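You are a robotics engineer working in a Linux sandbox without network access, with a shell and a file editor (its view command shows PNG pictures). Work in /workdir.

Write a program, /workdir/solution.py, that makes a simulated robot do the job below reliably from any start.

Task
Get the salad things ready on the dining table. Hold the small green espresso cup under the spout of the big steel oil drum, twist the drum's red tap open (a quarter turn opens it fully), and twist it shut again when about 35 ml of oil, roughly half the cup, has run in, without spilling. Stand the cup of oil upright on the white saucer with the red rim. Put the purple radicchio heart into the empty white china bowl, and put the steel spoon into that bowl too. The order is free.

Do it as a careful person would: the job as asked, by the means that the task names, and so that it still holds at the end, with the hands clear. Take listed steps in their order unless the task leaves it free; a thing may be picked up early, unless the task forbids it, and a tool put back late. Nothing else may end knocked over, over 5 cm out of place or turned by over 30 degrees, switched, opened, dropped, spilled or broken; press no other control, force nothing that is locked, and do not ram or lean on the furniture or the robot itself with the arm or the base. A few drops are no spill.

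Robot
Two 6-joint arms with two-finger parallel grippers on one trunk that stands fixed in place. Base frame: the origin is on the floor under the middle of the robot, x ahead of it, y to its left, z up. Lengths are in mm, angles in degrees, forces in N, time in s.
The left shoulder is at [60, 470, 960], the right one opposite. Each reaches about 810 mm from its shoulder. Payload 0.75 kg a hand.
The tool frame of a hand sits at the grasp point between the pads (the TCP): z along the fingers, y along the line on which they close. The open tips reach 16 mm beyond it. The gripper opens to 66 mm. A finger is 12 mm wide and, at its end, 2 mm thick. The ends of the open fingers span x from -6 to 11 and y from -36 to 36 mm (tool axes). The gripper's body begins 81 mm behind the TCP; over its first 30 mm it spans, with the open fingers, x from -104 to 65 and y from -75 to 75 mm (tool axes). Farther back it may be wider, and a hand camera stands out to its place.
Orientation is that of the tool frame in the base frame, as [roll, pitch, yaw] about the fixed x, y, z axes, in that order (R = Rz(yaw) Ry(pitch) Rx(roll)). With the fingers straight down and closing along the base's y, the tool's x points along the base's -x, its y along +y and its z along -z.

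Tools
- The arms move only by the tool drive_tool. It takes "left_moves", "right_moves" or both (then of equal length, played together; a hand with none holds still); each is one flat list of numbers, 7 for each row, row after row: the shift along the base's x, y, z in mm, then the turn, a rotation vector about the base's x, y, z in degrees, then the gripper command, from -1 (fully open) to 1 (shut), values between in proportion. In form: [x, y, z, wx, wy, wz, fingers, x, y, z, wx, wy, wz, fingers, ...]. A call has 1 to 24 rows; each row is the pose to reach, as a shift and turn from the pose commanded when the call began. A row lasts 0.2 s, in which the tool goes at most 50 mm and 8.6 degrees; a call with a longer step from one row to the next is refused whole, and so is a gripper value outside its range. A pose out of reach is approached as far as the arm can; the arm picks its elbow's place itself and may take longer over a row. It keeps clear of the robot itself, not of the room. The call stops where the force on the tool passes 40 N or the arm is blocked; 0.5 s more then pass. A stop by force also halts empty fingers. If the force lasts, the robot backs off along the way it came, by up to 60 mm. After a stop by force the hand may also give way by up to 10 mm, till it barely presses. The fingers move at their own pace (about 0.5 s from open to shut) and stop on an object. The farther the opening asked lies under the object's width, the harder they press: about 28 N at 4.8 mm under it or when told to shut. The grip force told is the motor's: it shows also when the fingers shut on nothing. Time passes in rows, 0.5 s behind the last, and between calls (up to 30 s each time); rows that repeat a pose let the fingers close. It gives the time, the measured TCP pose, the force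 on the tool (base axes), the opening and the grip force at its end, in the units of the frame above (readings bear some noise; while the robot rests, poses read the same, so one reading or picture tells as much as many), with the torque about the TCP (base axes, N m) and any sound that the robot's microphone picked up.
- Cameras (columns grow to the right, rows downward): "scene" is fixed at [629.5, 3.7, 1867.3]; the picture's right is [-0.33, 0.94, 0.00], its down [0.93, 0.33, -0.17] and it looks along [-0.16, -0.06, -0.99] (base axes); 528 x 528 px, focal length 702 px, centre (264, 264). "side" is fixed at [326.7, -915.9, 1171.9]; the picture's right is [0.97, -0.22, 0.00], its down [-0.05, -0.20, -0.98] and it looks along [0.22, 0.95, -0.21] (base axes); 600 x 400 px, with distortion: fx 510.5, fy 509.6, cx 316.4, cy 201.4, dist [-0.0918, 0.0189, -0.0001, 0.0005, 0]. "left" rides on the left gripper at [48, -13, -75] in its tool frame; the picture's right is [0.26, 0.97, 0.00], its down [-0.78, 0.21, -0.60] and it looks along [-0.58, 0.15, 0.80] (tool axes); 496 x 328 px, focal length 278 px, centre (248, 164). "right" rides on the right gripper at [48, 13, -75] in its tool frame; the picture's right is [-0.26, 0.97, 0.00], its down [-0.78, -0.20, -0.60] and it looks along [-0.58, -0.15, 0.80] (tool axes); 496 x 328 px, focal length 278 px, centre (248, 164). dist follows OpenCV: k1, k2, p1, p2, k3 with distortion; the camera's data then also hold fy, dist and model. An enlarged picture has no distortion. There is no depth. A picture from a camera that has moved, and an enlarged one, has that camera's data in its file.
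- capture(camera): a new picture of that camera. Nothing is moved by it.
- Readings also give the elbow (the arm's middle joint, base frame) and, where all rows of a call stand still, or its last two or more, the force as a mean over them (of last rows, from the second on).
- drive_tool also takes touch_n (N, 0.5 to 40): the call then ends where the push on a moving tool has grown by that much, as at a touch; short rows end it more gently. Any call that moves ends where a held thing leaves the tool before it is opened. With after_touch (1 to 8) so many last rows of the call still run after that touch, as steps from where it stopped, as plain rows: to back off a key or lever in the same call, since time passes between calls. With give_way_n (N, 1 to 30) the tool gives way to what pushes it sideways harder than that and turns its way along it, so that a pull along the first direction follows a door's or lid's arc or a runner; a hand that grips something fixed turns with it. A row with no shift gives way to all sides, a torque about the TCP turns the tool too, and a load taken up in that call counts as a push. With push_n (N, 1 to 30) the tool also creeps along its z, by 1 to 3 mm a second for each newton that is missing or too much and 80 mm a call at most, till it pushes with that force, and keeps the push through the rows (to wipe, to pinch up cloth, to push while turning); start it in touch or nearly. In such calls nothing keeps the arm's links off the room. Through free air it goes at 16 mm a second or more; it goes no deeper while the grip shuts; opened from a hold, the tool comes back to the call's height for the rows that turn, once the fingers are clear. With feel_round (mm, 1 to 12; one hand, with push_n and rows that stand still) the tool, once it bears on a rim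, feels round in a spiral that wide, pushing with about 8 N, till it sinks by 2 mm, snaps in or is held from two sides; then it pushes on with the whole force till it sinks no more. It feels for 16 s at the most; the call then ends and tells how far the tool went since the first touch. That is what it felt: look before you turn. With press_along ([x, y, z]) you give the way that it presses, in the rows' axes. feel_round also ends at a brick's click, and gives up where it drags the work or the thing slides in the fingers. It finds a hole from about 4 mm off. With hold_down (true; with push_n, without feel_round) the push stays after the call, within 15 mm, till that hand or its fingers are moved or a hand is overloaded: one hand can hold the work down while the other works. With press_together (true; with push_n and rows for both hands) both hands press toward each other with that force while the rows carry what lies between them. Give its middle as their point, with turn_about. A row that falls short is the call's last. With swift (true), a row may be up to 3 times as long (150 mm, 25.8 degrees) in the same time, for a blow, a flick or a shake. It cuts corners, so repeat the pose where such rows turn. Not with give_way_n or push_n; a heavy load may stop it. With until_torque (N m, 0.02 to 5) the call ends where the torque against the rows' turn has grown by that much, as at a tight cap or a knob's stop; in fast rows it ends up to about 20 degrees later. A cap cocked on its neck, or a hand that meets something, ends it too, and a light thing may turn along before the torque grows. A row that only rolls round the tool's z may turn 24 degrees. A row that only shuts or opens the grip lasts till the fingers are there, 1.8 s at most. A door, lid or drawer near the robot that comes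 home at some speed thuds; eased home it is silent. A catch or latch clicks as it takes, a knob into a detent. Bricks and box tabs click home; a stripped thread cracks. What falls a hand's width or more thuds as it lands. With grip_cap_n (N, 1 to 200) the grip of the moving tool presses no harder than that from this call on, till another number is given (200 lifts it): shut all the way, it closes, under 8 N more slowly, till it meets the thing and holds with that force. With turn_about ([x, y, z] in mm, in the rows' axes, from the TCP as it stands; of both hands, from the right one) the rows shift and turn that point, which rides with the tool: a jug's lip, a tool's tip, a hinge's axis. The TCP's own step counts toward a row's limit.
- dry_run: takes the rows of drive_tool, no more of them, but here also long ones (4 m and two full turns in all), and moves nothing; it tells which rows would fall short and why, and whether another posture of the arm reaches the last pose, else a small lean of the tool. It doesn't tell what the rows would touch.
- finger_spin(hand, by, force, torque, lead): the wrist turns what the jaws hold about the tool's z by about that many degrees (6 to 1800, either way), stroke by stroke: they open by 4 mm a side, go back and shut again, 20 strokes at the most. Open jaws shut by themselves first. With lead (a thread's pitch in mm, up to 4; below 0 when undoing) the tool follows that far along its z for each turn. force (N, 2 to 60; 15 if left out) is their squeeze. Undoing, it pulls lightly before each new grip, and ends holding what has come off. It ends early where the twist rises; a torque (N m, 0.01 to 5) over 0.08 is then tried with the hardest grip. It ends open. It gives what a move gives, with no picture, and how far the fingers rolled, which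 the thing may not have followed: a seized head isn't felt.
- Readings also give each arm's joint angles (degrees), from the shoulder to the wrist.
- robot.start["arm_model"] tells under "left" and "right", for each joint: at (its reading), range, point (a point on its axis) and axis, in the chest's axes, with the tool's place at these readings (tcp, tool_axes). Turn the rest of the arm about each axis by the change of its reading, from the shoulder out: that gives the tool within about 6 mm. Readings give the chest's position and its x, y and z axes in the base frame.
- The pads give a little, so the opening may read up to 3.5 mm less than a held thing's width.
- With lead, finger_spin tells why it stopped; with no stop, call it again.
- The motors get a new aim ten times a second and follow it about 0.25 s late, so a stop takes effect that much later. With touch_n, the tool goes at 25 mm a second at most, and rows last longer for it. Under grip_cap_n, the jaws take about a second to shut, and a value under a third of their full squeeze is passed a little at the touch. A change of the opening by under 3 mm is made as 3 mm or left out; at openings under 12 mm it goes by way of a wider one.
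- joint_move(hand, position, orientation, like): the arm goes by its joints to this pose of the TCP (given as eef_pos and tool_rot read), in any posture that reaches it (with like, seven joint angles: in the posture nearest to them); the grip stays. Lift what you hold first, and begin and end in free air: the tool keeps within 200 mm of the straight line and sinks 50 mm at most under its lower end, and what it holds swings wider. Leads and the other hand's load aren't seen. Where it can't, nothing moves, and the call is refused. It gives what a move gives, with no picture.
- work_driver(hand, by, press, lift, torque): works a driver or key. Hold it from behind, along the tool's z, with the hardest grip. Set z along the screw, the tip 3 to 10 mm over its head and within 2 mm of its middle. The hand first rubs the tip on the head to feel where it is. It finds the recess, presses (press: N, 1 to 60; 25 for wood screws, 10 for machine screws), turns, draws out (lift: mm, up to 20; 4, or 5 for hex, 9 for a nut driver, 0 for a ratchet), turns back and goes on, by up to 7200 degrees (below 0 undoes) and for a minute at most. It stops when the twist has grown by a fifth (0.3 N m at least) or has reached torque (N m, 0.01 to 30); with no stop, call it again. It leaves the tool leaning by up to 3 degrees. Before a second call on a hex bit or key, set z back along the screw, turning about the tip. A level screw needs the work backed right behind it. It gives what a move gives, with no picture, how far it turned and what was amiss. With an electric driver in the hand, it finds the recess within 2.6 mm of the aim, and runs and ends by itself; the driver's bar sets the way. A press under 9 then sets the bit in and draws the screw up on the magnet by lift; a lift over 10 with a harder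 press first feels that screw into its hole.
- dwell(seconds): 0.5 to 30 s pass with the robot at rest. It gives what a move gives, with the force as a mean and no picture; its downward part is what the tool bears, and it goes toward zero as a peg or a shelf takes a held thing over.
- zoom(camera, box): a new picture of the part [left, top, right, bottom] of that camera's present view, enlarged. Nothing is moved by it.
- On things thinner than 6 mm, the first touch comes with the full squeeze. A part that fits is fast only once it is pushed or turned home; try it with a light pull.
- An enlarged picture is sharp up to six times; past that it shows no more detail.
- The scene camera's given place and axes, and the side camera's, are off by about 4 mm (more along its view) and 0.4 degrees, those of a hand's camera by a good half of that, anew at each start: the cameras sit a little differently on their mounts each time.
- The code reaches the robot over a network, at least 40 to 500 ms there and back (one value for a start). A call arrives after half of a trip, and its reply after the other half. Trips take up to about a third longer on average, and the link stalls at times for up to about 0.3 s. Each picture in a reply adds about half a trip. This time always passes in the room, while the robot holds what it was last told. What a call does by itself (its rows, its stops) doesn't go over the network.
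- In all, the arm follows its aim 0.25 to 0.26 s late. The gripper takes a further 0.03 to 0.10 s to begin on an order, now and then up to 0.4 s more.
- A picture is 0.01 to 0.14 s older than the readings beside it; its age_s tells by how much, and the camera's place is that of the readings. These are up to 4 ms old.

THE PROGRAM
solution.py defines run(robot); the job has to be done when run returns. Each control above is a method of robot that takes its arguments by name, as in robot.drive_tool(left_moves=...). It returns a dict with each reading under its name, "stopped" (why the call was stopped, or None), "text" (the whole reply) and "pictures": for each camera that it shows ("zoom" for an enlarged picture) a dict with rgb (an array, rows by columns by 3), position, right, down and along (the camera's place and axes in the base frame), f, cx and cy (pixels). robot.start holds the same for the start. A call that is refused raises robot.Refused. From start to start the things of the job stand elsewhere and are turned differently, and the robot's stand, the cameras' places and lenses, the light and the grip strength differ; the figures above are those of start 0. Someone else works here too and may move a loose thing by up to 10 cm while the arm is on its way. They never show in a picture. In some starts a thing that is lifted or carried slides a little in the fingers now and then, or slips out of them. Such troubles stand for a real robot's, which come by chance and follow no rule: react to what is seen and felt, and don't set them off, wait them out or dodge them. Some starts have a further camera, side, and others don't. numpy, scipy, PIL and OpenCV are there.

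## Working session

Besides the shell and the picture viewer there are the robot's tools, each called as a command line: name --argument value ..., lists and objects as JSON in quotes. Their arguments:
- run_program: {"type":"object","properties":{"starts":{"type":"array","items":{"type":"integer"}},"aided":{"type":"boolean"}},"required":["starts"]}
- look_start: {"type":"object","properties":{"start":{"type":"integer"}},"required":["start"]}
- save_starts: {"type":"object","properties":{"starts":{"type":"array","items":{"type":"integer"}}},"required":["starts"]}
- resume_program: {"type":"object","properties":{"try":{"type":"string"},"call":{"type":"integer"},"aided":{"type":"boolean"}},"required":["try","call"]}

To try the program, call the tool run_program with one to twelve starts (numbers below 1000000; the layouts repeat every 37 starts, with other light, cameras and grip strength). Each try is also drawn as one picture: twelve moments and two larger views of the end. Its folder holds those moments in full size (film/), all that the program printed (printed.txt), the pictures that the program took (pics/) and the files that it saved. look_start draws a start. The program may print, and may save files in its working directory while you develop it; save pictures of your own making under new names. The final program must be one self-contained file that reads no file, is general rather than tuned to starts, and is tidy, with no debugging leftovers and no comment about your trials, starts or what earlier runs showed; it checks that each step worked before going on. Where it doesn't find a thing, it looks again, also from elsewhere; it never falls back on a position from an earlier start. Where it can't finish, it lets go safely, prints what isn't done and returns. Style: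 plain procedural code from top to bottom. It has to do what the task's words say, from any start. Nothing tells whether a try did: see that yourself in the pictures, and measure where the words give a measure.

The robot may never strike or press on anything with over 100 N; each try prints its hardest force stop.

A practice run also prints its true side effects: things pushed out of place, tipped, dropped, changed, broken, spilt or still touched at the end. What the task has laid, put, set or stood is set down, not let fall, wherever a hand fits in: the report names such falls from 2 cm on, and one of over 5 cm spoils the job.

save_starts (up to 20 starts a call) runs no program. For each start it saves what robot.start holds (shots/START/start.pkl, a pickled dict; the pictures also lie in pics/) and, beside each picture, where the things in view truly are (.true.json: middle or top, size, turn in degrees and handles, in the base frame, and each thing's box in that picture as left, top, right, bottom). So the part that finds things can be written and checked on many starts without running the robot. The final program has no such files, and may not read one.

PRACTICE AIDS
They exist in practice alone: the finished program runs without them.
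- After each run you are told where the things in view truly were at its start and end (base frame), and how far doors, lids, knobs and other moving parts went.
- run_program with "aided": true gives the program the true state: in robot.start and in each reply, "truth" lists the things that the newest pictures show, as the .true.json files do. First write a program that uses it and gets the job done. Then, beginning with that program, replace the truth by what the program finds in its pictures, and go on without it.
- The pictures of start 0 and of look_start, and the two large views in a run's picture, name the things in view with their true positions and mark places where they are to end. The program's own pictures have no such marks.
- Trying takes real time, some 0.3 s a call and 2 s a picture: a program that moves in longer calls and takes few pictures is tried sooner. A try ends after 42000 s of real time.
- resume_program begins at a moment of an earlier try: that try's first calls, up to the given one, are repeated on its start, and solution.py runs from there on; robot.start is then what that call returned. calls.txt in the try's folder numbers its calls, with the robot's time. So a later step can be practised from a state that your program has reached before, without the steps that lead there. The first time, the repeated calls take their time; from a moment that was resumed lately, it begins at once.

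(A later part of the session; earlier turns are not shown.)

```bash
cd /workdir && cat src/b_vision.py
```

```text
# Seeing

def solid_of(profile):
    return np.vstack([ring(radius, z) for radius, z in profile])


def rounded_box(xs, half_width, half_height):
    return np.vstack([grid((xs[0] + a, xs[1] - a), (b - half_width, half_width - b), (c - half_height, half_height - c))
                      for a, b, c in 1.5 * (1 - np.eye(3))])


CUP_BODY = solid_of([(16.5, -26), (24.3, -10.4), (26.2, 7), (27.4, 24.5), (26.3, 26)])
CUP_MOUTH = ring(24.8, 25.3)
RADICCHIO_RADII = np.array([37.0, 29.5, 27.0])
RADICCHIO = solid_of([(np.cos(a), np.sin(a)) for a in np.linspace(-1.5, 1.5, 13)]) * RADICCHIO_RADII
SPOON_HEAD = ring(1, 0) * [31.5, 19.5, 0] + [63, 0, 5]
SPOON_HANDLE = np.array([[x, side * half, z] for side in (-1, 1)
                         for x, half, z in ((-94, 2, -7), (-88, 6, -6), (-26, 4.5, -1), (26, 2.7, 6))])
LEVER = rounded_box((-6, 53), 6, 6)
DRUM = np.vstack([grid((-330, -60), (-135, 135), (-114, -64)), ring(131, 250) - [193, 0, 0]])

# For each thing: the height of its origin, the shade that sets it off, the yaws to try, the share of its outline
# that must be seen, how far its yaw and tilt may be fitted, and its convex parts. A part's sign says whether it has
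# more or less of that shade than what is around it.
MODELS = {
    "lever": dict(z=TABLE + 114, shade="red", yaws=range(140, 310, 6), sure=0.8, loose=(10, 1), parts=[(LEVER, 1)]),
    "bowl": dict(z=TABLE + 74, shade="light", yaws=[0], sure=0.6, loose=(0.1, 3), slack=2.0,
                 parts=[(ring(95, 0), 1), (ring(100, 0), -1)]),
    "saucer": dict(z=TABLE + 13, shade="red", yaws=[0], sure=0.6, loose=(0.1, 3),
                   parts=[(ring(55.5, 0), 1), (ring(51, 0), -1)]),
    "radicchio": dict(z=TABLE + 26, shade="purple", yaws=range(0, 180, 20), sure=0.7, loose=(1, 0.1), slack=2.0,
                      parts=[(RADICCHIO, 1)]),
    "cup": dict(z=TABLE + 26, shade="green", yaws=[0], sure=0.6, loose=(0.1, 4), parts=[(CUP_BODY, 1), (CUP_MOUTH, -1)]),
    "spoon": dict(z=TABLE + 9, shade="any", yaws=range(0, 360, 3), sure=0.72, loose=(10, 0.1),
                  parts=[(SPOON_HEAD, 1), (SPOON_HANDLE, 1)]),
}
CUP_RIM = dict(shade="green", loose=(0.1, 6), slack=0.7, parts=[(CUP_MOUTH, -1), (ring(27.6, 24.8), 1)])


def project(picture, points):
    d = points - picture["position"]
    depth = np.maximum(d @ picture["along"], 1.0)
    return (picture["cx"] + 1j * picture["cy"]) + picture["f"] * (d @ picture["right"] + 1j * (d @ picture["down"])) / depth


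def sample(image, pixels):
    """An image's values at pixels, which are given as column + 1j * row."""
    at = np.atleast_2d(pixels - 0.5 - 0.5j).astype(np.complex64)
    return cv2.remap(image.astype(np.float32), at.real, at.imag, cv2.INTER_LINEAR).reshape(pixels.shape + image.shape[2:])


def hull_of(pixels):
    return cv2.convexHull(np.c_[pixels.real, pixels.imag].astype(np.float32), returnPoints=False)[:, 0]


def behind(picture, points, margin=0.0):
    """The pixels that a convex body covers; the margin is an angle in radians."""
    pixels = project(picture, points)
    corners = pixels[hull_of(pixels)]
    free = np.ones(picture["rgb"].shape[:2], np.uint8)
    cv2.fillConvexPoly(free, np.clip(np.c_[corners.real, corners.imag], -9999, 9999).astype(np.int32), 0)
    return cv2.distanceTransform(free, cv2.DIST_L2, 3) <= margin * picture["f"]


def facing(picture, centre, radius, grain, along=None):
    """The picture redrawn around a point, at grain mm a pixel, looking at that point or along a given direction."""
    along = unit(centre - picture["position"]) if along is None else along
    right = unit(picture["right"] - along * (picture["right"] @ along))
    size = int(2 * radius / grain)
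    view = dict(position=picture["position"], along=along, right=right, down=np.cross(along, right),
                f=(centre - picture["position"]) @ along / grain, cx=0.0, cy=0.0)
    middle = size * (0.5 + 0.5j) - project(view, centre)
    view.update(cx=middle.real, cy=middle.imag)
    rows, columns = np.mgrid[:size, :size] + 0.5
    rays = along * view["f"] + (columns - view["cx"])[..., None] * right + (rows - view["cy"])[..., None] * view["down"]
    source = project(picture, picture["position"] + rays)
    blur = max(0.5 * picture["f"] / view["f"], 0.4)
    view["rgb"] = sample(cv2.GaussianBlur(picture["rgb"].astype(np.float32), (0, 0), blur), source)
    view["seen"] = cv2.erode(sample(picture["seen"], source), np.ones((5, 5))) > 0.99
    return view


def redness(rgb):
    """Well above zero for red, well below for green, near zero for wood, cloth, china and steel."""
    return (rgb @ [1.0, -2.0, 1.0]) / (cv2.GaussianBlur(rgb.sum(-1), (0, 0), 6.0) + 30.0)


def purpleness(rgb):
    return np.clip(np.minimum(rgb @ [1.0, -1.0, 0.0], rgb @ [0.5, -2.5, 2.0]) / (rgb.sum(-1) + 60.0), 0.0, 0.07) * 12


def edges(view, shade, blur):
    """Edge strength, up to 1, and direction as complex numbers; for any shade the direction is doubled."""
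    rgb = view["rgb"]
    layers = {"red": 6 * redness(rgb), "green": 9 * np.maximum(-redness(rgb), -0.02), "purple": purpleness(rgb),
              "light": 2 * np.log(rgb.mean(-1) + 20), "any": np.log(rgb + 20)}[shade]
    down, right = np.gradient(np.atleast_3d(cv2.GaussianBlur(layers, (0, 0), blur)), axis=(0, 1))
    slope = (right + 1j * down) * blur / 0.12
    slope = (slope ** 2).sum(-1) if shade == "any" else slope[..., 0] * np.abs(slope[..., 0])
    return view["seen"] * slope / (np.abs(slope) + 1)


def contour(view, model, x, count=60):
    """Points of the model's outline in its own frame, with their normals in the picture and the edges they expect."""
    points, normals, signs = [], [], []
    for part, sign in model["parts"]:
        corners = part[hull_of(project(view, placed(part, x)))]
        corners = np.vstack([corners, corners[:1]])
        sides = np.diff(project(view, placed(corners, x)))
        run = np.r_[0, np.cumsum(np.abs(sides))]
        at = (np.arange(count) + 0.5) * run[-1] / count
        points.append(np.stack([np.interp(at, run, column) for column in corners.T], -1))
        normals.append(np.exp(1j * np.angle(-1j * sides))[np.searchsorted(run, at) - 1])
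        signs.append(np.full(count, -sign))
    normals = np.concatenate(normals)
    return np.vstack(points), normals, normals ** 2 if model["shade"] == "any" else normals * np.concatenate(signs)


def size_of(model):
    return max(length(part).max() for part, _ in model["parts"])


def search(picture, model, guesses, reach, grain, along=None):
    """Slide the outline of each guessed pose across the picture by up to reach; the pose that fits best."""
    view = facing(picture, guesses[0][:3], reach + size_of(model) + 10, grain, along)
    field = edges(view, model["shade"], 1.0).astype(np.complex64)
    half = int(1.2 * size_of(model) / grain) + 2
    rows, columns = np.indices(field.shape)
    best = (-1.0, guesses[0])
    for x in guesses:
        points, _, expected = contour(view, model, x)
        origin = project(view, x[:3])
        offsets = project(view, placed(points, x)) - origin
        kernel = np.zeros((2 * half + 1,) * 2, np.complex64)
        np.add.at(kernel, tuple(half - np.round([offsets.imag, offsets.real]).astype(int).clip(-half, half)), expected.conj())
        shifts = (columns + 1j * rows + 0.5 + 0.5j - origin) * ((x[:3] - view["position"]) @ view["along"]) / view["f"]
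        scores = np.where(np.abs(shifts) <= reach, fftconvolve(field, kernel, "same").real / len(points), -1)
        shift = shifts.flat[scores.argmax()]
        if scores.max() > best[0]:
            best = (scores.max(), np.r_[x[:3] + shift.real * view["right"] + shift.imag * view["down"], x[3:]])
    return best[1]


def fit(picture, model, x, guess, doubt, grain=0.5):
    """Draw the outline onto the nearest edges; gives the pose and the share of the outline that edges confirm."""
    view = facing(picture, x[:3], size_of(model) + 15, grain)
    field = edges(view, model["shade"], 1.4)
    slack = model.get("slack", 1.0)
    for reach in (4.0, 2.5, 1.5, 1.2):
        points, normals, expected = contour(view, model, x)
        offsets = np.arange(-reach * slack, reach * slack + 0.01, 0.1) / grain
        pixels = project(view, placed(points, x))[:, None] + offsets * normals[:, None]
        found = sample(np.dstack([field.real, field.imag]), pixels) @ [1, 1j]
        strength = (found * expected.conj()[:, None]).real
        weights = np.maximum(strength / (1.001 - np.abs(found)), 0) ** 3 + 1e-9
        targets = (pixels * weights).sum(1) / weights.sum(1)
        clear = strength.max(1) > 0.25

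        def residuals(trial):
            off = ((project(view, placed(points, trial)) - targets) / normals).real * grain / (0.3 * reach * slack)
            return np.r_[clear * np.sign(off) * np.sqrt(np.log1p(off ** 2)), (trial - guess) / doubt]

        x = least_squares(residuals, x, x_scale=doubt, max_nfev=12).x
    seen = sample(view["seen"], project(view, placed(points, x))) > 0.5
    return x, clear.sum() / max(seen.sum(), 0.45 * len(seen))


def find_on_table(picture, name, centre, reach, grain):
    """An upright thing at the height of a point and within reach of it, in a picture from above."""
    model = MODELS[name]
    guesses = [upright(centre[:3], yaw) for yaw in model["yaws"]]
    x = search(picture, model, guesses, reach, grain, -UP)
    return fit(picture, model, x, x, [5, 5, 0.1, 10, 0.1, 0.1])


def find_near(picture, model, guess, reach):
    """A thing that a hand camera sees near where it is expected; a shiny one shows no true size, so its height is kept."""
    yaw, tilt = model["loose"]
    shiny = model["shade"] == "any"
    turns = range(-3 * int(yaw / 3), int(yaw) + 1, 3)
    sight = unit(guess[:3] - picture["position"])
    depths = [0] if shiny else reach / 5 * np.array([0, -1, 1, -2, 2, -3, 3])
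    guesses = [guess + np.r_[sight * depth, by, 0, 0] for depth in depths for by in turns]
    x = search(picture, model, guesses, reach, 1.2, -UP if shiny else None)
    return fit(picture, model, x, np.r_[x[:4], guess[4:]], [10, 10, 0.1 if shiny else 10, yaw, tilt, tilt])


def handle_yaw(picture, cup):
    yaws = np.arange(0.0, 360.0, 3.0)
    points = np.stack([cup[:3] + radius * level(yaws) + z * UP for radius, z in ((38, 18), (42, 16), (46, 12))])
    view = facing(picture, cup[:3], 60.0, 0.7)
    return yaws[sample(redness(view["rgb"]), project(view, points)).sum(0).argmin()]


def look(robot, camera, centre=None, radius=None, whole=None):
    """A new picture, or an enlarged one of a ball of space in a whole picture; what the hands cover is unseen."""
    if centre is None:
        picture = robot.capture(camera=camera)["pictures"][camera]
    else:
        whole = whole or robot.start["pictures"][camera]
        rows, columns = whole["rgb"].shape[:2]
        half = min(whole["f"] * radius / ((centre - whole["position"]) @ whole["along"]), rows / 2, columns / 2)
        middle = project(whole, centre)
        middle = np.clip([middle.real, middle.imag], half, [columns - half, rows - half])
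        picture = robot.zoom(camera=camera, box=np.r_[middle - half, middle + half].astype(int).tolist())["pictures"]["zoom"]
    picture = {key: np.asarray(picture[key]) for key in ("rgb", "position", "right", "down", "along", "f", "cx", "cy")}
    if camera == "scene":
        parts = [spread(part, *pose(hand)) for hand in arms for part in hand_parts(arms[hand]["gap"])]
        covers = [behind(picture, part, 0.006) for part in parts if centre is None or part[:, 2].max() > centre[2]]
    else:
        covers = [behind(picture, spread(part, *pose(camera)), 0.03) for part in hand_parts(arms[camera]["gap"])[:2]]
    picture["seen"] = ~np.any(covers, 0)
    return picture


def table_space():
    """Corners of the space over the table in front of the drum; until the tap is found, of all the arms can reach."""
    if "lever" in things:
        return placed(grid((-70, 310), (-250, 480), (-114, -60)), things["lever"])
    return grid((250, 900), (-350, 350), (TABLE, TABLE + 120))


def search_table(picture, name):
    """Places of a thing in a picture of the table, the likeliest first, each with its quality."""
    taken = [placed(DRUM if other == "lever" else MODELS[other]["parts"][0][0], things[other]) for other in things]
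    seen = picture["seen"] & behind(picture, table_space())
    middle = np.r_[table_space().mean(0)[:2], MODELS[name]["z"]]
    for _ in range(3):
        seen &= ~np.any([behind(picture, points, 0.005) for points in taken], 0)
        x, quality = find_on_table(dict(picture, seen=seen), name, middle, 400.0, 1.6)
        taken = [placed(MODELS[name]["parts"][0][0], x)]
        yield x, quality


def from_above(robot, name, guess):
    """A thing's pose, if the scene camera shows it near a guess."""
    size = size_of(MODELS[name])
    picture = look(robot, "scene", guess[:3], 1.7 * size + 10)
    x, quality = find_on_table(picture, name, guess, 0.7 * size, 1.0)
    if quality < MODELS[name]["sure"]:
        return None
    return upright(x[:3], handle_yaw(picture, x) if name == "cup" else x[3])


def seen_from_above(robot, name, guess):
    x = from_above(robot, name, guess)
    if x is not None:
        things[name] = x
    return x is not None
```

run_program --starts '[10,26]' --aided true

```text
start 10: the program ran to its end; ended at 295 s after 172 calls; force stops 0; side effects: none; picture: runs/030_start10/film.png
truly, at the start (base frame, mm): espresso cup middle [460.0, 205.0, 816.0], turned 135.0 degrees; saucer middle [379.0, 65.0, 797.0], turned -64.0 degrees; radicchio heart middle [658.0, 35.0, 816.0], turned 135.0 degrees; china bowl middle [700.0, -148.0, 829.0], turned 135.0 degrees; spoon middle [487.0, 2.0, 799.0], turned 53.0 degrees; oil tap middle [592.0, 125.0, 904.0], turned to 0.0 degrees (shut 0.0, open 90.0)
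truly, at the end (base frame, mm): espresso cup middle [381.0, 68.0, 824.0], turned 98.0 degrees; saucer middle [379.0, 65.0, 797.0], turned -64.0 degrees; radicchio heart middle [695.0, -196.0, 824.0], turned 121.0 degrees; china bowl middle [694.0, -179.0, 829.0], turned 107.0 degrees; spoon middle [716.0, -116.0, 853.0], turned -76.0 degrees; oil tap middle [592.0, 125.0, 904.0], turned to 0.0 degrees (shut 0.0, open 90.0); oil drum middle [718.0, 252.0, 1032.0], turned -45.0 degrees; oil drum lid middle [742.0, 277.0, 1214.0], turned -45.0 degrees
truly, parts that move: oil tap turns from 0 (shut) to 90 (open) degrees: 0 at the start, 0 to 0 on the way, 0 at the end

start 26: the program ran to its end; ended at 379 s after 184 calls; force stops 0; side effects: none; picture: runs/030_start26/film.png
truly, at the start (base frame, mm): espresso cup middle [517.0, 118.0, 816.0], turned -31.0 degrees; saucer middle [453.0, 28.0, 797.0], turned 135.0 degrees; radicchio heart middle [673.0, -61.0, 816.0], turned -149.0 degrees; china bowl middle [771.0, -219.0, 829.0], turned 135.0 degrees; spoon middle [569.0, -17.0, 799.0], turned 54.0 degrees
truly, at the end (base frame, mm): espresso cup middle [459.0, 14.0, 824.0], turned -59.0 degrees; saucer middle [453.0, 28.0, 797.0], turned 135.0 degrees; radicchio heart middle [762.0, -279.0, 837.0], turned 158.0 degrees; china bowl middle [771.0, -249.0, 829.0], turned 120.0 degrees; spoon middle [746.0, -213.0, 844.0], turned -70.0 degrees
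truly, parts that move: oil tap turns from 0 (shut) to 90 (open) degrees: 0 at the start, 0 to 0 on the way, -0 at the end
```

```bash
cd /workdir && for s in 10 26; do echo == $s; grep -E "OIL|twist|grip|STOP|SHORT|REFUSED|in bowl|on saucer|slant|felt|straddle|cup offset|ONE BY|TURNED|bowlfit" runs/030_start$s/log.txt | cut -c1-260; done
```

```text
== 10
[26 34s] grip spoon True 1.1 bias [-4.4 -4.4 -0.4]
[38 61s] bowlfit [ 686.1 -122.3  840.1  310.    30.4   21.6] q0.84
[38 61s] in bowl spoon True [ 686.1 -122.3  840.1  310.    30.4   21.6] {'name': 'spoon', 'centre': [675.0, -117.0, 839.0], 'size': [189.0, 39.0, 18.0], 'yaw': -50.0, 'tilt': 155, 'foot_top_z': [790.0, 888.0], 'handles': [[660.0, -99.0, 850.0]]}
[49 82s] grip radicchio True 52.4 bias [-14.4   5.7  -4.4]
[63 110s] bowlfit [ 703.  -195.5  824.1   29.7  -16.    -5.6] q1.00
[63 110s] in bowl radicchio True [ 703.  -195.5  824.1   29.7  -16.    -5.6] {'name': 'radicchio heart', 'centre': [695.0, -196.0, 824.0], 'size': [60.0, 75.0, 52.0], 'yaw': 121.0, 'tilt': 40, 'foot_top_z': [781.0, 868.0]}
[74 127s] grip cup True 53.2 bias [-1.3  9.3  3.6]
[83 144s] grip cup True 53.0 bias [-2.   8.7  3.9]
[88 152s] cup offset [ 3.1 -8.4]
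[88 152s] slant [10.8 15. ]
[94 170s] cup offset [ 2.7 -8.8]
[106 190s] felt [604.  146.6 902.3 224.    0.    0. ] scene [617.2 144.5 904.  224.    0.    0. ] true [ 608.  142.  904. -135.    0.    0.]
[107 190s] cup offset [ 2.7 -8.8]
[110 195s] straddle True
[112 200s] twist 8 True
[118 206s] OIL 8.7 [589.2 145.9 830.6   0.    1.3  -0.7] elev 46 {'name': 'espresso cup', 'centre': [594.0, 152.0, 819.0], 'size': [77.0, 55.0, 52.0], 'yaw': 119.0, 'tilt': 0, 'foot_top_z': [793.0, 846.0]}
[119 206s] cup offset [ 1.6 -9.3]
[125 217s] straddle True
[127 223s] twist 14 True
[133 229s] OIL 24.3 [590.1 146.7 831.    0.    1.3  -0.8] elev 46 {'name': 'espresso cup', 'centre': [595.0, 153.0, 820.0], 'size': [77.0, 55.0, 52.0], 'yaw': 119.0, 'tilt': 0, 'foot_top_z': [793.0, 846.0]}
[134 229s] cup offset [ 2.8 -9.7]
[138 238s] straddle True
[140 243s] twist 10 True
[146 249s] OIL 36.0 [589.7 146.2 831.1   0.    1.   -0.7] elev 47 {'name': 'espresso cup', 'centre': [595.0, 153.0, 820.0], 'size': [77.0, 55.0, 52.0], 'yaw': 119.0, 'tilt': 0, 'foot_top_z': [793.0, 846.0]}
[172 294s] on saucer True [388.7  61.9 824.3  96.    0.    0. ] {'name': 'espresso cup', 'centre': [381.0, 68.0, 824.0], 'size': [77.0, 55.0, 52.0], 'yaw': 98.0, 'tilt': 0, 'foot_top_z': [798.0, 850.0]}
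== 26
[26 42s] grip spoon True 8.9 bias [-14.6 -13.9  -4.6]
[38 70s] bowlfit [ 743.7 -222.2  840.1  288.8   30.6    7.4] q0.92
[38 70s] in bowl spoon True [ 743.7 -222.2  840.1  288.8   30.6    7.4] {'name': 'spoon', 'centre': [747.0, -215.0, 843.0], 'size': [189.0, 39.0, 18.0], 'yaw': -70.0, 'tilt': 32, 'foot_top_z': [786.0, 901.0], 'handles': [[739.0, -193.0, 857.0]]}
[49 98s] grip radicchio False 0.0 bias [-14.6 -13.9  -4.6]
[63 133s] grip radicchio True 60.4 bias [-1.9 13.3 -8.3]
[73 158s] bowlfit [ 760.6 -286.1  824.1   57.8    0.3    3.9] q0.93
[73 158s] in bowl radicchio True [ 760.6 -286.1  824.1   57.8    0.3    3.9] {'name': 'radicchio heart', 'centre': [761.0, -279.0, 837.0], 'size': [60.0, 75.0, 52.0], 'yaw': 158.0, 'tilt': 39, 'foot_top_z': [788.0, 885.0]}
[84 178s] grip cup True 54.1 bias [ 8.4 33.  -3.6]
[93 198s] grip cup True 53.8 bias [ 7.5 29.3 -1.4]
[99 209s] cup offset [  6.1 -10.3]
[99 209s] slant [ 6.7 19. ]
[105 228s] cup offset [ 4.1 -8.6]
[119 255s] felt [674.9  80.9 896.3 224.8   0.    0. ] scene [675.7  65.7 904.  224.8   0.    0. ] true [ 679.   71.  904. -135.    0.    0.]
[120 255s] cup offset [ 3.4 -8.4]
[124 263s] straddle True
[126 269s] twist 8 True
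[132 276s] OIL 10.2 [659.1  74.8 822.9   0.   -0.6  -0.5] elev 47 {'name': 'espresso cup', 'centre': [676.0, 69.0, 819.0], 'size': [77.0, 55.0, 52.0], 'yaw': -43.0, 'tilt': 1, 'foot_top_z': [793.0, 846.0]}
[133 276s] cup offset [ 3.  -9.2]
[135 284s] straddle True
[137 291s] twist 12 True
[143 297s] OIL 24.7 [658.5  75.  822.5   0.   -0.7  -0.6] elev 47 {'name': 'espresso cup', 'centre': [676.0, 70.0, 819.0], 'size': [77.0, 55.0, 52.0], 'yaw': -43.0, 'tilt': 1, 'foot_top_z': [792.0, 845.0]}
[144 297s] cup offset [ 3.1 -9.5]
[149 310s] straddle True
[151 316s] twist 8 True
[157 323s] OIL 33.0 [658.4  74.6 822.3   0.   -1.   -0.4] elev 47 {'name': 'espresso cup', 'centre': [676.0, 70.0, 818.0], 'size': [77.0, 55.0, 52.0], 'yaw': -43.0, 'tilt': 1, 'foot_top_z': [792.0, 845.0]}
[184 378s] on saucer True [449.7  15.9 824.3 303.    0.    0. ] {'name': 'espresso cup', 'centre': [459.0, 14.0, 824.0], 'size': [77.0, 55.0, 52.0], 'yaw': -59.0, 'tilt': 0, 'foot_top_z': [798.0, 850.0]}
```

View /workdir/runs/030_start10/film.png

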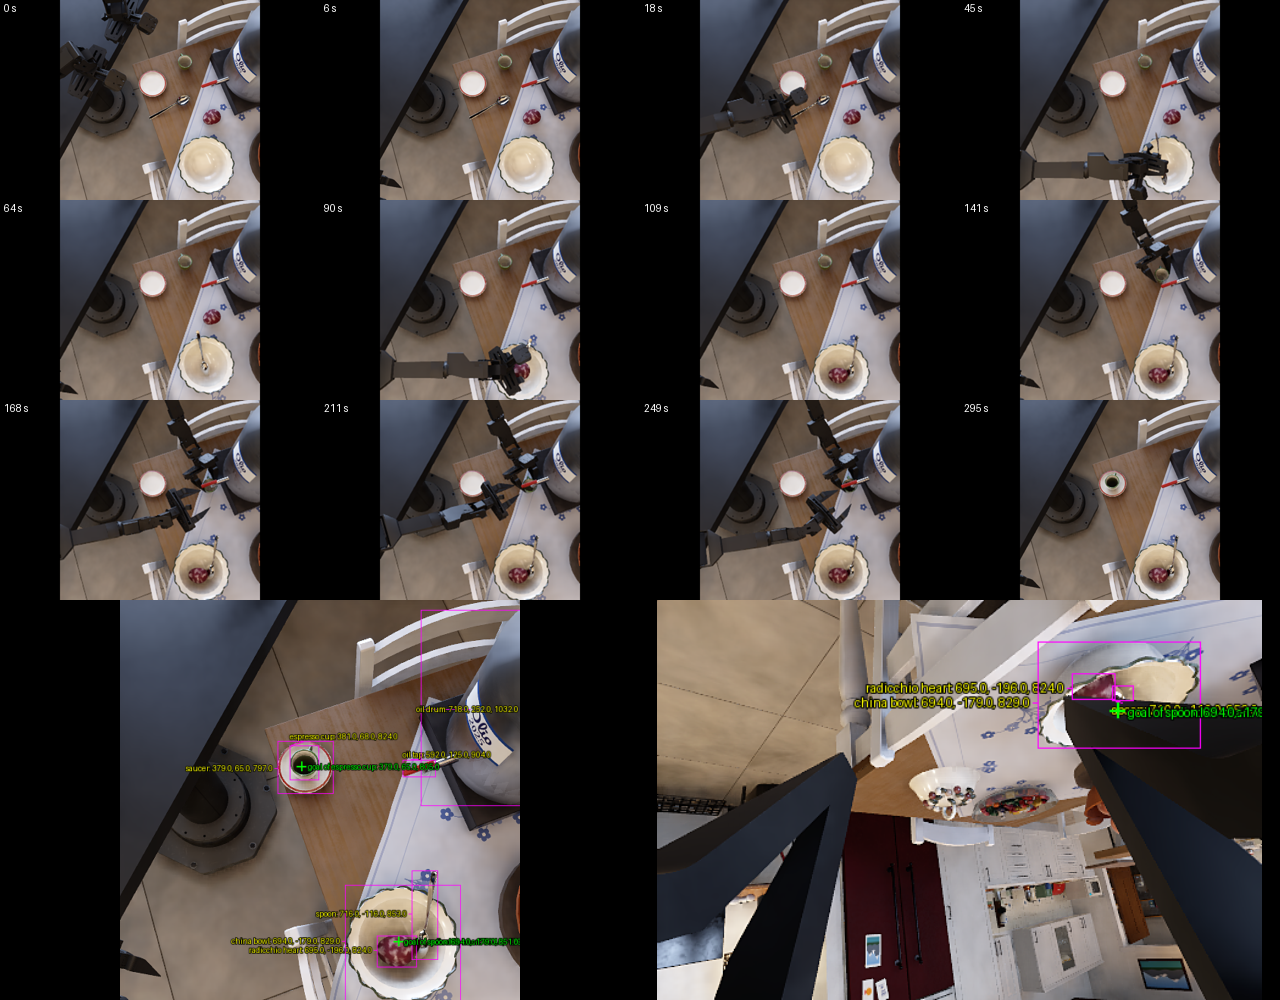

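View /workdir/runs/030_start26/film.png

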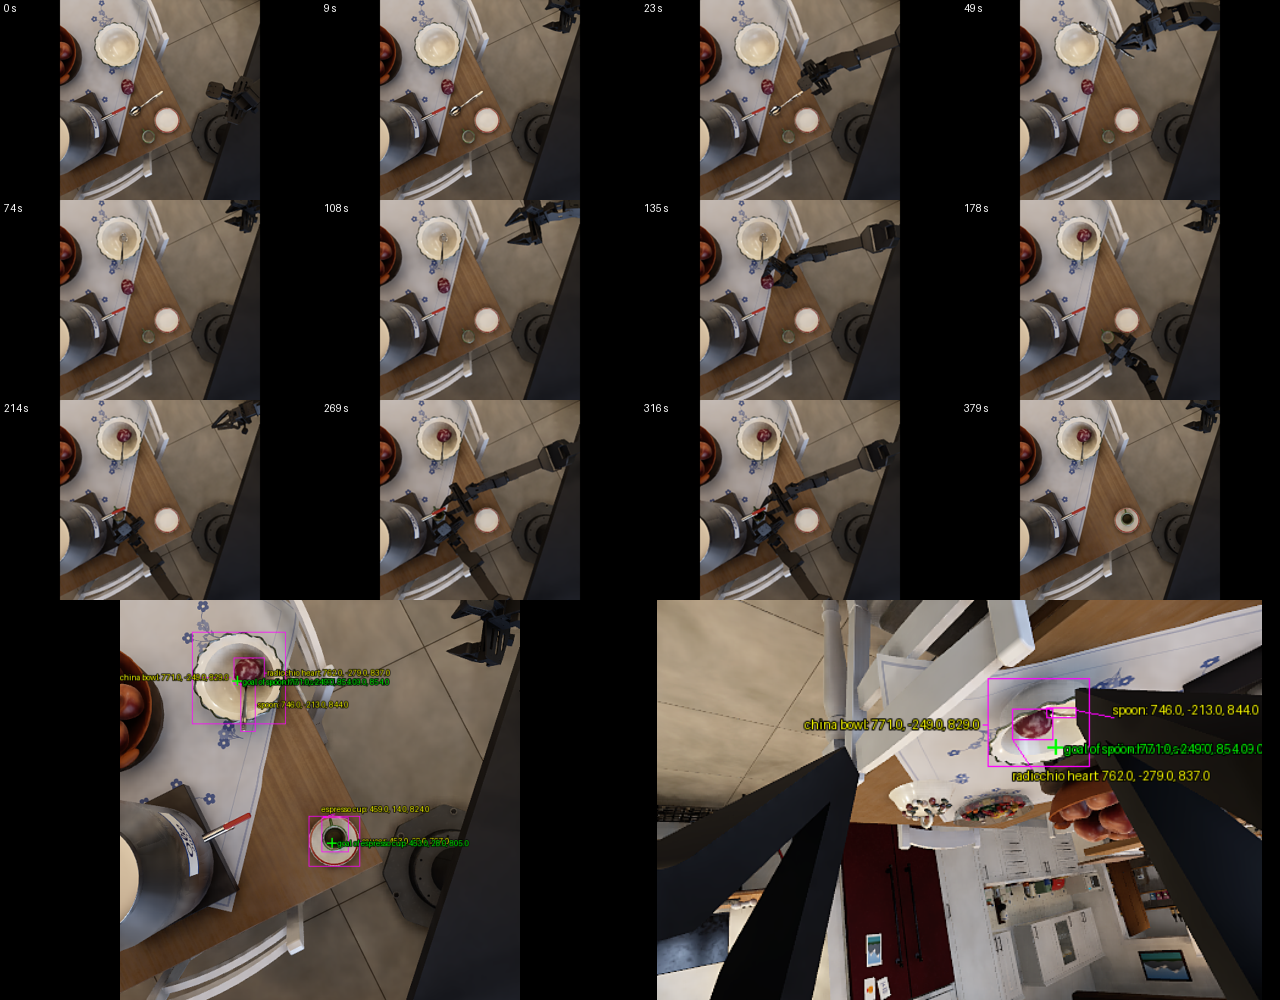

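```bash
cd /workdir && sed -n 1,75p runs/030_start10/log.txt | cut -c1-250
```

```text
[4 4s] top lever [616.5 142.3 904.  223. ] q1.00 true [ 608.  142.  904. -135.    0.] err [ 8.5  0.3 -0. ]
[6 4s] top bowl [ 707.6 -149.   864.1    0.7] q0.83 true [ 700. -148.  864.  135.    0.] err [ 7.6 -1.   0.1]
[8 4s] top saucer [386.7  66.  803.1  -0.4] q1.00 true [379.  65. 803. -64.   0.] err [7.7 1.  0.1]
[10 4s] top radicchio [666.5  34.8 816.   52.7] q1.00 true [ 658.   35.  816. -135.    0.] err [ 8.5 -0.2  0. ]
[12 4s] top cup [474.6 201.9 816.    0.3] q1.00 true [467.8 197.2 816.  135.    0. ] err [6.8 4.7 0. ]
[14 4s] top spoon [494.8   2.5 799.   53.6] q0.88 true [487.   2. 799.  53.   0.] err [ 7.8  0.5 -0. ]
[15 4s] top spoon [494.8   2.4 799.   53.6] q0.89 true [487.   2. 799.  53.   0.] err [ 7.8  0.4 -0. ]
[16 18s]   r 21 at [434.3 -78.4 915.6] [54. 73.  0.] err [-1.2 -0.6  0.8] rot 0.1 gap 66.0 q [ 45.  29.  78.   3.  57. -10.] F [-14. -16.  -2.] sag [1.3 0.7] 
[17 19s]   r 5 at [441.5 -71.1 871.2] [53. 73. -0.] err [2.1 1.4 0.9] rot 0.2 gap 66.0 q [ 46.  34.  78.   3.  51. -10.] F [3. 4. 6.] sag [1.5 0.3] 
[18 19s] near spoon [488.7  -4.  799.   53.2   0.1  -0. ] q0.88 true [487.   2. 799.  53.   0.] err [ 1.7 -6.  -0. ]
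[19 22s]   r 7 at [485.8 -10.4 842.1] [53. 73. -0.] err [ 1.  -1.3 -0.7] rot 0.3 gap 33.0 q [47. 53. 49.  2. 62. -8.] F [-4. -5.  3.] sag [1.5 0.3] 
[20 24s]   r 6 at [485.2  -9.3 817.2] [54. 73.  0.] err [ 0.4 -0.2 -0.6] rot 0.1 gap 33.0 q [47. 55. 50.  2. 59. -8.] F [2. 1. 6.] sag [1.5 0.3] 
[21 26s]   r 7 at [485.3  -8.6 808.5] [54. 73.  1.] err [ 0.1  0.7 -0.7] rot 0.0 gap 33.0 q [47. 56. 50.  2. 58. -8.] F [4. 6. 6.] sag [1.5 0.3] 
[22 28s]   r 5 at [485.5  -8.5 807.4] [54. 73.  0.] err [0.3 0.8 4.2] rot 0.2 gap 33.0 q [47. 56. 50.  2. 57. -8.] F [ 1.  0. 13.] sag [1.5 0.3] 
[23 30s]   r 8 at [486.5  -7.5 807.6] [54. 73.  1.] err [ 1.3  1.8 10.4] rot 0.5 gap 33.0 q [47. 56. 50.  3. 57. -8.] F [ 0.  1. 18.] sag [1.5 0.3] 
[24 31s]   r 2 at [486.3  -7.6 807.8] [54. 73.  1.] err [ 0.2 -0.1  0.2] rot 0.1 gap 33.0 q [47. 56. 50.  3. 57. -8.] F [-20. -20.   4.] sag [1.5 0.3] 
[24 31s] touch True
[25 32s]   r 3 at [485.6  -6.7 807.6] [55. 73.  1.] err [-0.7  0.9 -0.2] rot 0.2 gap 15.6 q [47. 56. 50.  3. 57. -8.] F [-15. -14.   3.] sag [1.5 0.3] 
[26 34s] grip spoon True 1.1 bias [-4.4 -4.4 -0.4]
[27 36s]   r 6 at [481.2 -14.5 860. ] [54. 73.  0.] err [-0.1 -0.1 -6.7] rot 0.4 gap 1.1 q [47. 50. 51.  2. 63. -8.] F [19. 21. -4.] sag [1.5 0.3] 
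[29 45s]   r 30 at [ 657.8 -144.9  934. ] [ 44.  52. 117.] err [-1.1  0.4 -4.2] rot 0.4 gap 1.1 q [25. 48. 46. 15. 50. 92.] F [-24. -11.  -2.] sag [1.5 0.5] 
[30 45s] top bowl [ 711.1 -148.4  864.1    0.8] q0.86 true [ 700. -148.  864.  135.    0.] err [11.1 -0.4  0.1]
[31 48s]   r 13 at [ 678.6 -125.6  855. ] [ 44.  52. 116.] err [-0.5  0.6 -2.9] rot 0.3 gap 1.1 q [26. 62. 36. 15. 47. 92.] F [-32. -15.   2.] sag [1.5 0.5] 
[33 53s]   r 8 at [ 657.9 -143.9  929.5] [ 44.  53. 116.] err [ 0.3  1.2 -4.8] rot 0.3 gap 34.1 q [25. 49. 45. 14. 50. 92.] F [31. 15. -0.] sag [1.5 0.5] 
[35 60s]   r 28 at [ 369.4 -415.7 1070.5] [10. 53. -0.] err [-0.8 -0.4 10.6] rot 1.9 gap 34.1 q [ 10. -31. 125.   0.  50.  -0.] F [11.  2.  5.] sag [0.9 0.3] 
[37 61s] top bowl [ 707.5 -149.   864.1    1. ] q0.88 true [ 700. -148.  864.  135.    0.] err [ 7.5 -1.   0.1]
[38 61s] bowlfit [ 686.1 -122.3  840.1  310.    30.4   21.6] q0.84
[38 61s] in bowl spoon True [ 686.1 -122.3  840.1  310.    30.4   21.6] {'name': 'spoon', 'centre': [675.0, -117.0, 839.0], 'size': [189.0, 39.0, 18.0], 'yaw': -50.0, 'tilt': 155, 'foot_top_z': [790.0, 888.0], 'handles': [[660.0, -99.0, 850.0]]}
[39 61s] top saucer [386.4  65.9 803.1   1.2] q0.97 true [379.  65. 803. -64.   0.] err [7.4 0.9 0.1]
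[40 61s] top cup [474.4 201.8 816.1   0. ] q1.00 true [467.8 197.2 816.  135.    0. ] err [6.6 4.5 0.1]
[41 61s] top radicchio [666.5  34.8 816.   52.7] q1.00 true [ 658.   35.  816. -135.    0.] err [ 8.5 -0.2  0. ]
[43 72s]   r 27 at [590.4 -24.7 882.4] [ 34.  22. -39.] err [ 0.  -0.9 -1.2] rot 0.2 gap 34.1 q [ 42.  46.  77.  34. -13. -69.] F [-15. -12.   6.] sag [1.5 0.5] 
[44 74s]   r 5 at [610.1  -5.6 853.9] [ 35.  21. -40.] err [-0.9  4.   7.6] rot 1.4 gap 66.0 q [ 42.  55.  67.  34. -12. -70.] F [-17. -10.  10.] sag [1.3 0.4] 
[45 74s] near radicchio [657.   41.5 810.9  52.6   0.   -0. ] q1.07 true [ 658.   35.  816. -135.    0.] err [-1.   6.5 -5.1]
[46 76s]   r 5 at [622.1  20.7 833.4] [ 35.  22. -39.] err [-3.2  3.2  0.8] rot 0.8 gap 66.0 q [ 43.  63.  54.  60.  -9. -96.] F [-14.  -6.  14.] sag [1.2 0.5] 
[47 76s] near radicchio [657.7  43.8 812.8  52.3   0.    0. ] q1.00 true [ 658.   35.  816. -135.    0.] err [-0.3  8.8 -3.2]
[48 78s]   r 9 at [638.8  32.6 829. ] [ 34.  22. -39.] err [-1.1  0.7  0.6] rot 0.4 gap 66.0 q [  43.   70.   41.  103.   -8. -139.] F [-7. -6. 15.] sag [1.2 0.5] 
[49 82s] grip radicchio True 52.4 bias [-14.4   5.7  -4.4]
[50 84s]   r 6 at [610.5  11.  864. ] [ 34.  23. -39.] err [ -1.6  -2.1 -11.4] rot 0.9 gap 52.4 q [ 43.  56.  61.  63. -10. -99.] F [ 16.  10. -16.] sag [1.2 0.5] 
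[51 90s]   r 22 at [ 673.3 -187.1  930.9] [ 22.  56. -32.] err [-0.7 -1.2 -6.9] rot 0.8 gap 52.4 q [ 25.  48.  46.  -2.  52. -28.] F [-31. -14.  -5.] sag [1.2 0.5] 
[52 90s] top bowl [ 702.  -181.3  864.1    1. ] q1.05 true [ 691. -181.  864.  105.    0.] err [11.  -0.3  0.1]
[53 92s]   r 6 at [ 658.  -193.6  979. ] [ 22.  56. -32.] err [ 1.1  0.2 -9.2] rot 0.7 gap 52.4 q [ 25.  43.  46.  -2.  57. -28.] F [10.  4. -5.] sag [1.2 0.5] 
[54 96s]   r 11 at [ 660.9 -199.2  922.9] [  7.  61. -23.] err [ 0.2 -0.9 -5.2] rot 0.5 gap 52.4 q [ 27.  50.  42. -11.  61.  -0.] F [-27. -15.  -3.] sag [1.4 0.6] 
[55 96s] top bowl [ 702.  -181.1  864.1    1. ] q0.93 true [ 691. -181.  864.  105.    0.] err [11.  -0.1  0.1]
[56 99s]   r 12 at [ 680.5 -195.   843.9] [  8.  61. -22.] err [-1.4  0.2 -2. ] rot 0.3 gap 51.9 q [ 26.  60.  38. -11.  55.   0.] F [-29. -14.   1.] sag [1.4 0.6] 
[58 103s]   r 8 at [ 659.2 -197.9  922.3] [  8.  62. -22.] err [-0.   0.4 -4.4] rot 0.5 gap 66.0 q [ 27.  50.  42. -10.  61.  -0.] F [26. 12.  0.] sag [1.4 0.6] 
[60 109s]   r 25 at [ 368.6 -415.9 1069.4] [10. 53.  0.] err [-1.6 -0.6  9.5] rot 1.5 gap 66.0 q [ 10. -31. 124.   0.  50.   0.] F [11.  3.  6.] sag [0.9 0.3] 
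[62 110s] top bowl [ 701.9 -179.9  864.1   -0.4] q0.89 true [ 694. -179.  864.  107.    0.] err [ 7.9 -0.9  0.1]
[63 110s] bowlfit [ 703.  -195.5  824.1   29.7  -16.    -5.6] q1.00
[63 110s] in bowl radicchio True [ 703.  -195.5  824.1   29.7  -16.    -5.6] {'name': 'radicchio heart', 'centre': [695.0, -196.0, 824.0], 'size': [60.0, 75.0, 52.0], 'yaw': 121.0, 'tilt': 40, 'foot_top_z': [781.0, 868.0]}
[64 110s] top saucer [386.3  65.9 803.2   0.2] q0.98 true [379.  65. 803. -64.   0.] err [7.3 0.9 0.2]
[65 110s] top lever [617.2 144.5 904.  224. ] q1.00 true [ 608.  142.  904. -135.    0.] err [ 9.2  2.5 -0. ]
[66 110s] top cup [474.6 201.9 816.1   0.3] q1.00 true [467.8 197.2 816.  135.    0. ] err [6.8 4.7 0.1]
[68 118s]   l 27 at [397.6 218.5 894.9] [-13.  30.  -0.] err [ 1.4 -1.4  2.8] rot 0.5 gap 66.0 q [ 52.  10. 138.  61. -38. -32.] F [3. 0. 6.] sag [1.4 0.3] 
[69 120s]   l 5 at [418.3 213.4 854.1] [-13.  30.  -0.] err [ 0.2 -1.4  0.9] rot 0.2 gap 66.0 q [ 49.  20. 134.  51. -41. -23.] F [-7.  7.  7.] sag [1.4 0.2] 
[70 120s] near cup [470.  212.3 816.6 138.   -1.1   0.7] q0.91 true [467.8 197.2 816.  135.    0. ] err [ 2.2 15.   0.6]
[71 121s]   l 4 at [442.6 218.9 842.5] [-14.  30.  -2.] err [-0.6 -0.   0.3] rot 0.3 gap 66.0 q [ 44.  23. 132.  44. -39. -19.] F [-8.  6.  6.] sag [1.3 0.3] 
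[72 121s] near cup [471.7 211.2 818.3 138.   -2.4  -1. ] q0.73 true [467.8 197.2 816.  135.    0. ] err [ 3.9 14.   2.3]
[73 124s]   l 8 at [470.6 211.7 834. ] [-14.  28.  -3.] err [ 1.1 -0.6  1.7] rot 0.2 gap 66.0 q [ 42.  27. 127.  40. -40. -16.] F [-7.  4.  8.] sag [1.3 0.3] 
[74 127s] grip cup True 53.2 bias [-1.3  9.3  3.6]
[75 129s]   l 7 at [471.9 212.8 859.8] [-14.  28.  -3.] err [0.5 1.1 0.1] rot 0.3 gap 53.2 q [ 42.  23. 127.  43. -36. -20.] F [  7.  -6. -12.] sag [1.3 0.3] 
[76 132s]   l 13 at [554.  186.8 856.4] [-30.  29.  -2.] err [-1.8 -0.4 -3.2] rot 0.5 gap 53.2 q [ 30.  31. 110.   0. -22.   2.] F [-11.   4.   6.] sag [1.4 0.5] 
[77 134s]   l 5 at [554.  185.6 842.4] [-30.  29.  -2.] err [ 0.  -1.2  0. ] rot 0.3 gap 53.2 q [ 30.  33. 110.  -0. -24.   2.] F [-12.   4.   7.] sag [1.4 0.3] 
[78 136s]   l 7 at [555.  184.6 835.6] [-30.  29.  -2.] err [ 1.  -1.   1.2] rot 0.3 gap 53.2 q [ 30.  34. 109.  -0. -25.   2.] F [-9.  3.  7.] sag [1.4 0.3] 
[79 138s]   l 6 at [556.6 185.  835.4] [-30.  28.  -2.] err [ 2.6 -0.6  7. ] rot 1.1 gap 53.0 q [ 30.  35. 109.   0. -26.   2.] F [-0. -2.  9.] sag [1.4 0.3] 
[80 139s]   l 2 at [556.7 185.  835.7] [-30.  28.  -2.] err [0.2 0.3 0.2] rot 0.2 gap 53.0 q [ 30.  35. 109.  -0. -27.   2.] F [ 1. -2.  6.] sag [1.4 0.3] 
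[80 139s] touch True
[82 141s] top cup [560.6 177.4 816.    0.6] q0.96 true [552.3 172.4 816.  119.    1. ] err [8.3 5.  0. ]
[83 144s] grip cup True 53.0 bias [-2.   8.7  3.9]
[84 145s]   l 4 at [557.3 187.3 840.6] [-30.  28.  -2.] err [ 0.4  0.2 -1.3] rot 0.3 gap 53.0 q [ 30.  34. 109.  -1. -25.   3.] F [ 12.  -7. -13.] sag [1.5 0.3] 
[85 148s]   l 11 at [582.9 123.2 838.1] [-33.  28.  -2.] err [-0.9 -0.3 -1.8] rot 0.2 gap 53.0 q [ 34.  41.  95.   0. -17.   2.] F [-12.  10.   5.] sag [1.6 0.3] 
[86 149s]   l 3 at [582.9 123.2 836.3] [-34.  28.  -2.] err [-0.9 -0.3 -0.6] rot 0.3 gap 53.0 q [ 34.  41.  95.  -0. -17.   2.] F [-11.   5.   6.] sag [1.5 0.4] 
[87 152s]   swivel l [ 1.4  5.  10.4 16.7 23.3 29.6 35.  38.6 40.  40. ] -> 39.5 at [604.1 156.7 836.3] gap 53.0 dq [-3.6, 0.0, 0.0, -0.1, -0.1, -0.1, 0.0] F [ 6. -2. -1.] tap -0.0 [608.0, 142.0, 902.0]
[88 152s] top cup [609.1 148.4 819.   -1.6] q0.92 true [600.3 143.4 819.  119.    0. ] err [8.8 5.  0. ]
[88 152s] cup offset [ 3.1 -8.4]
```

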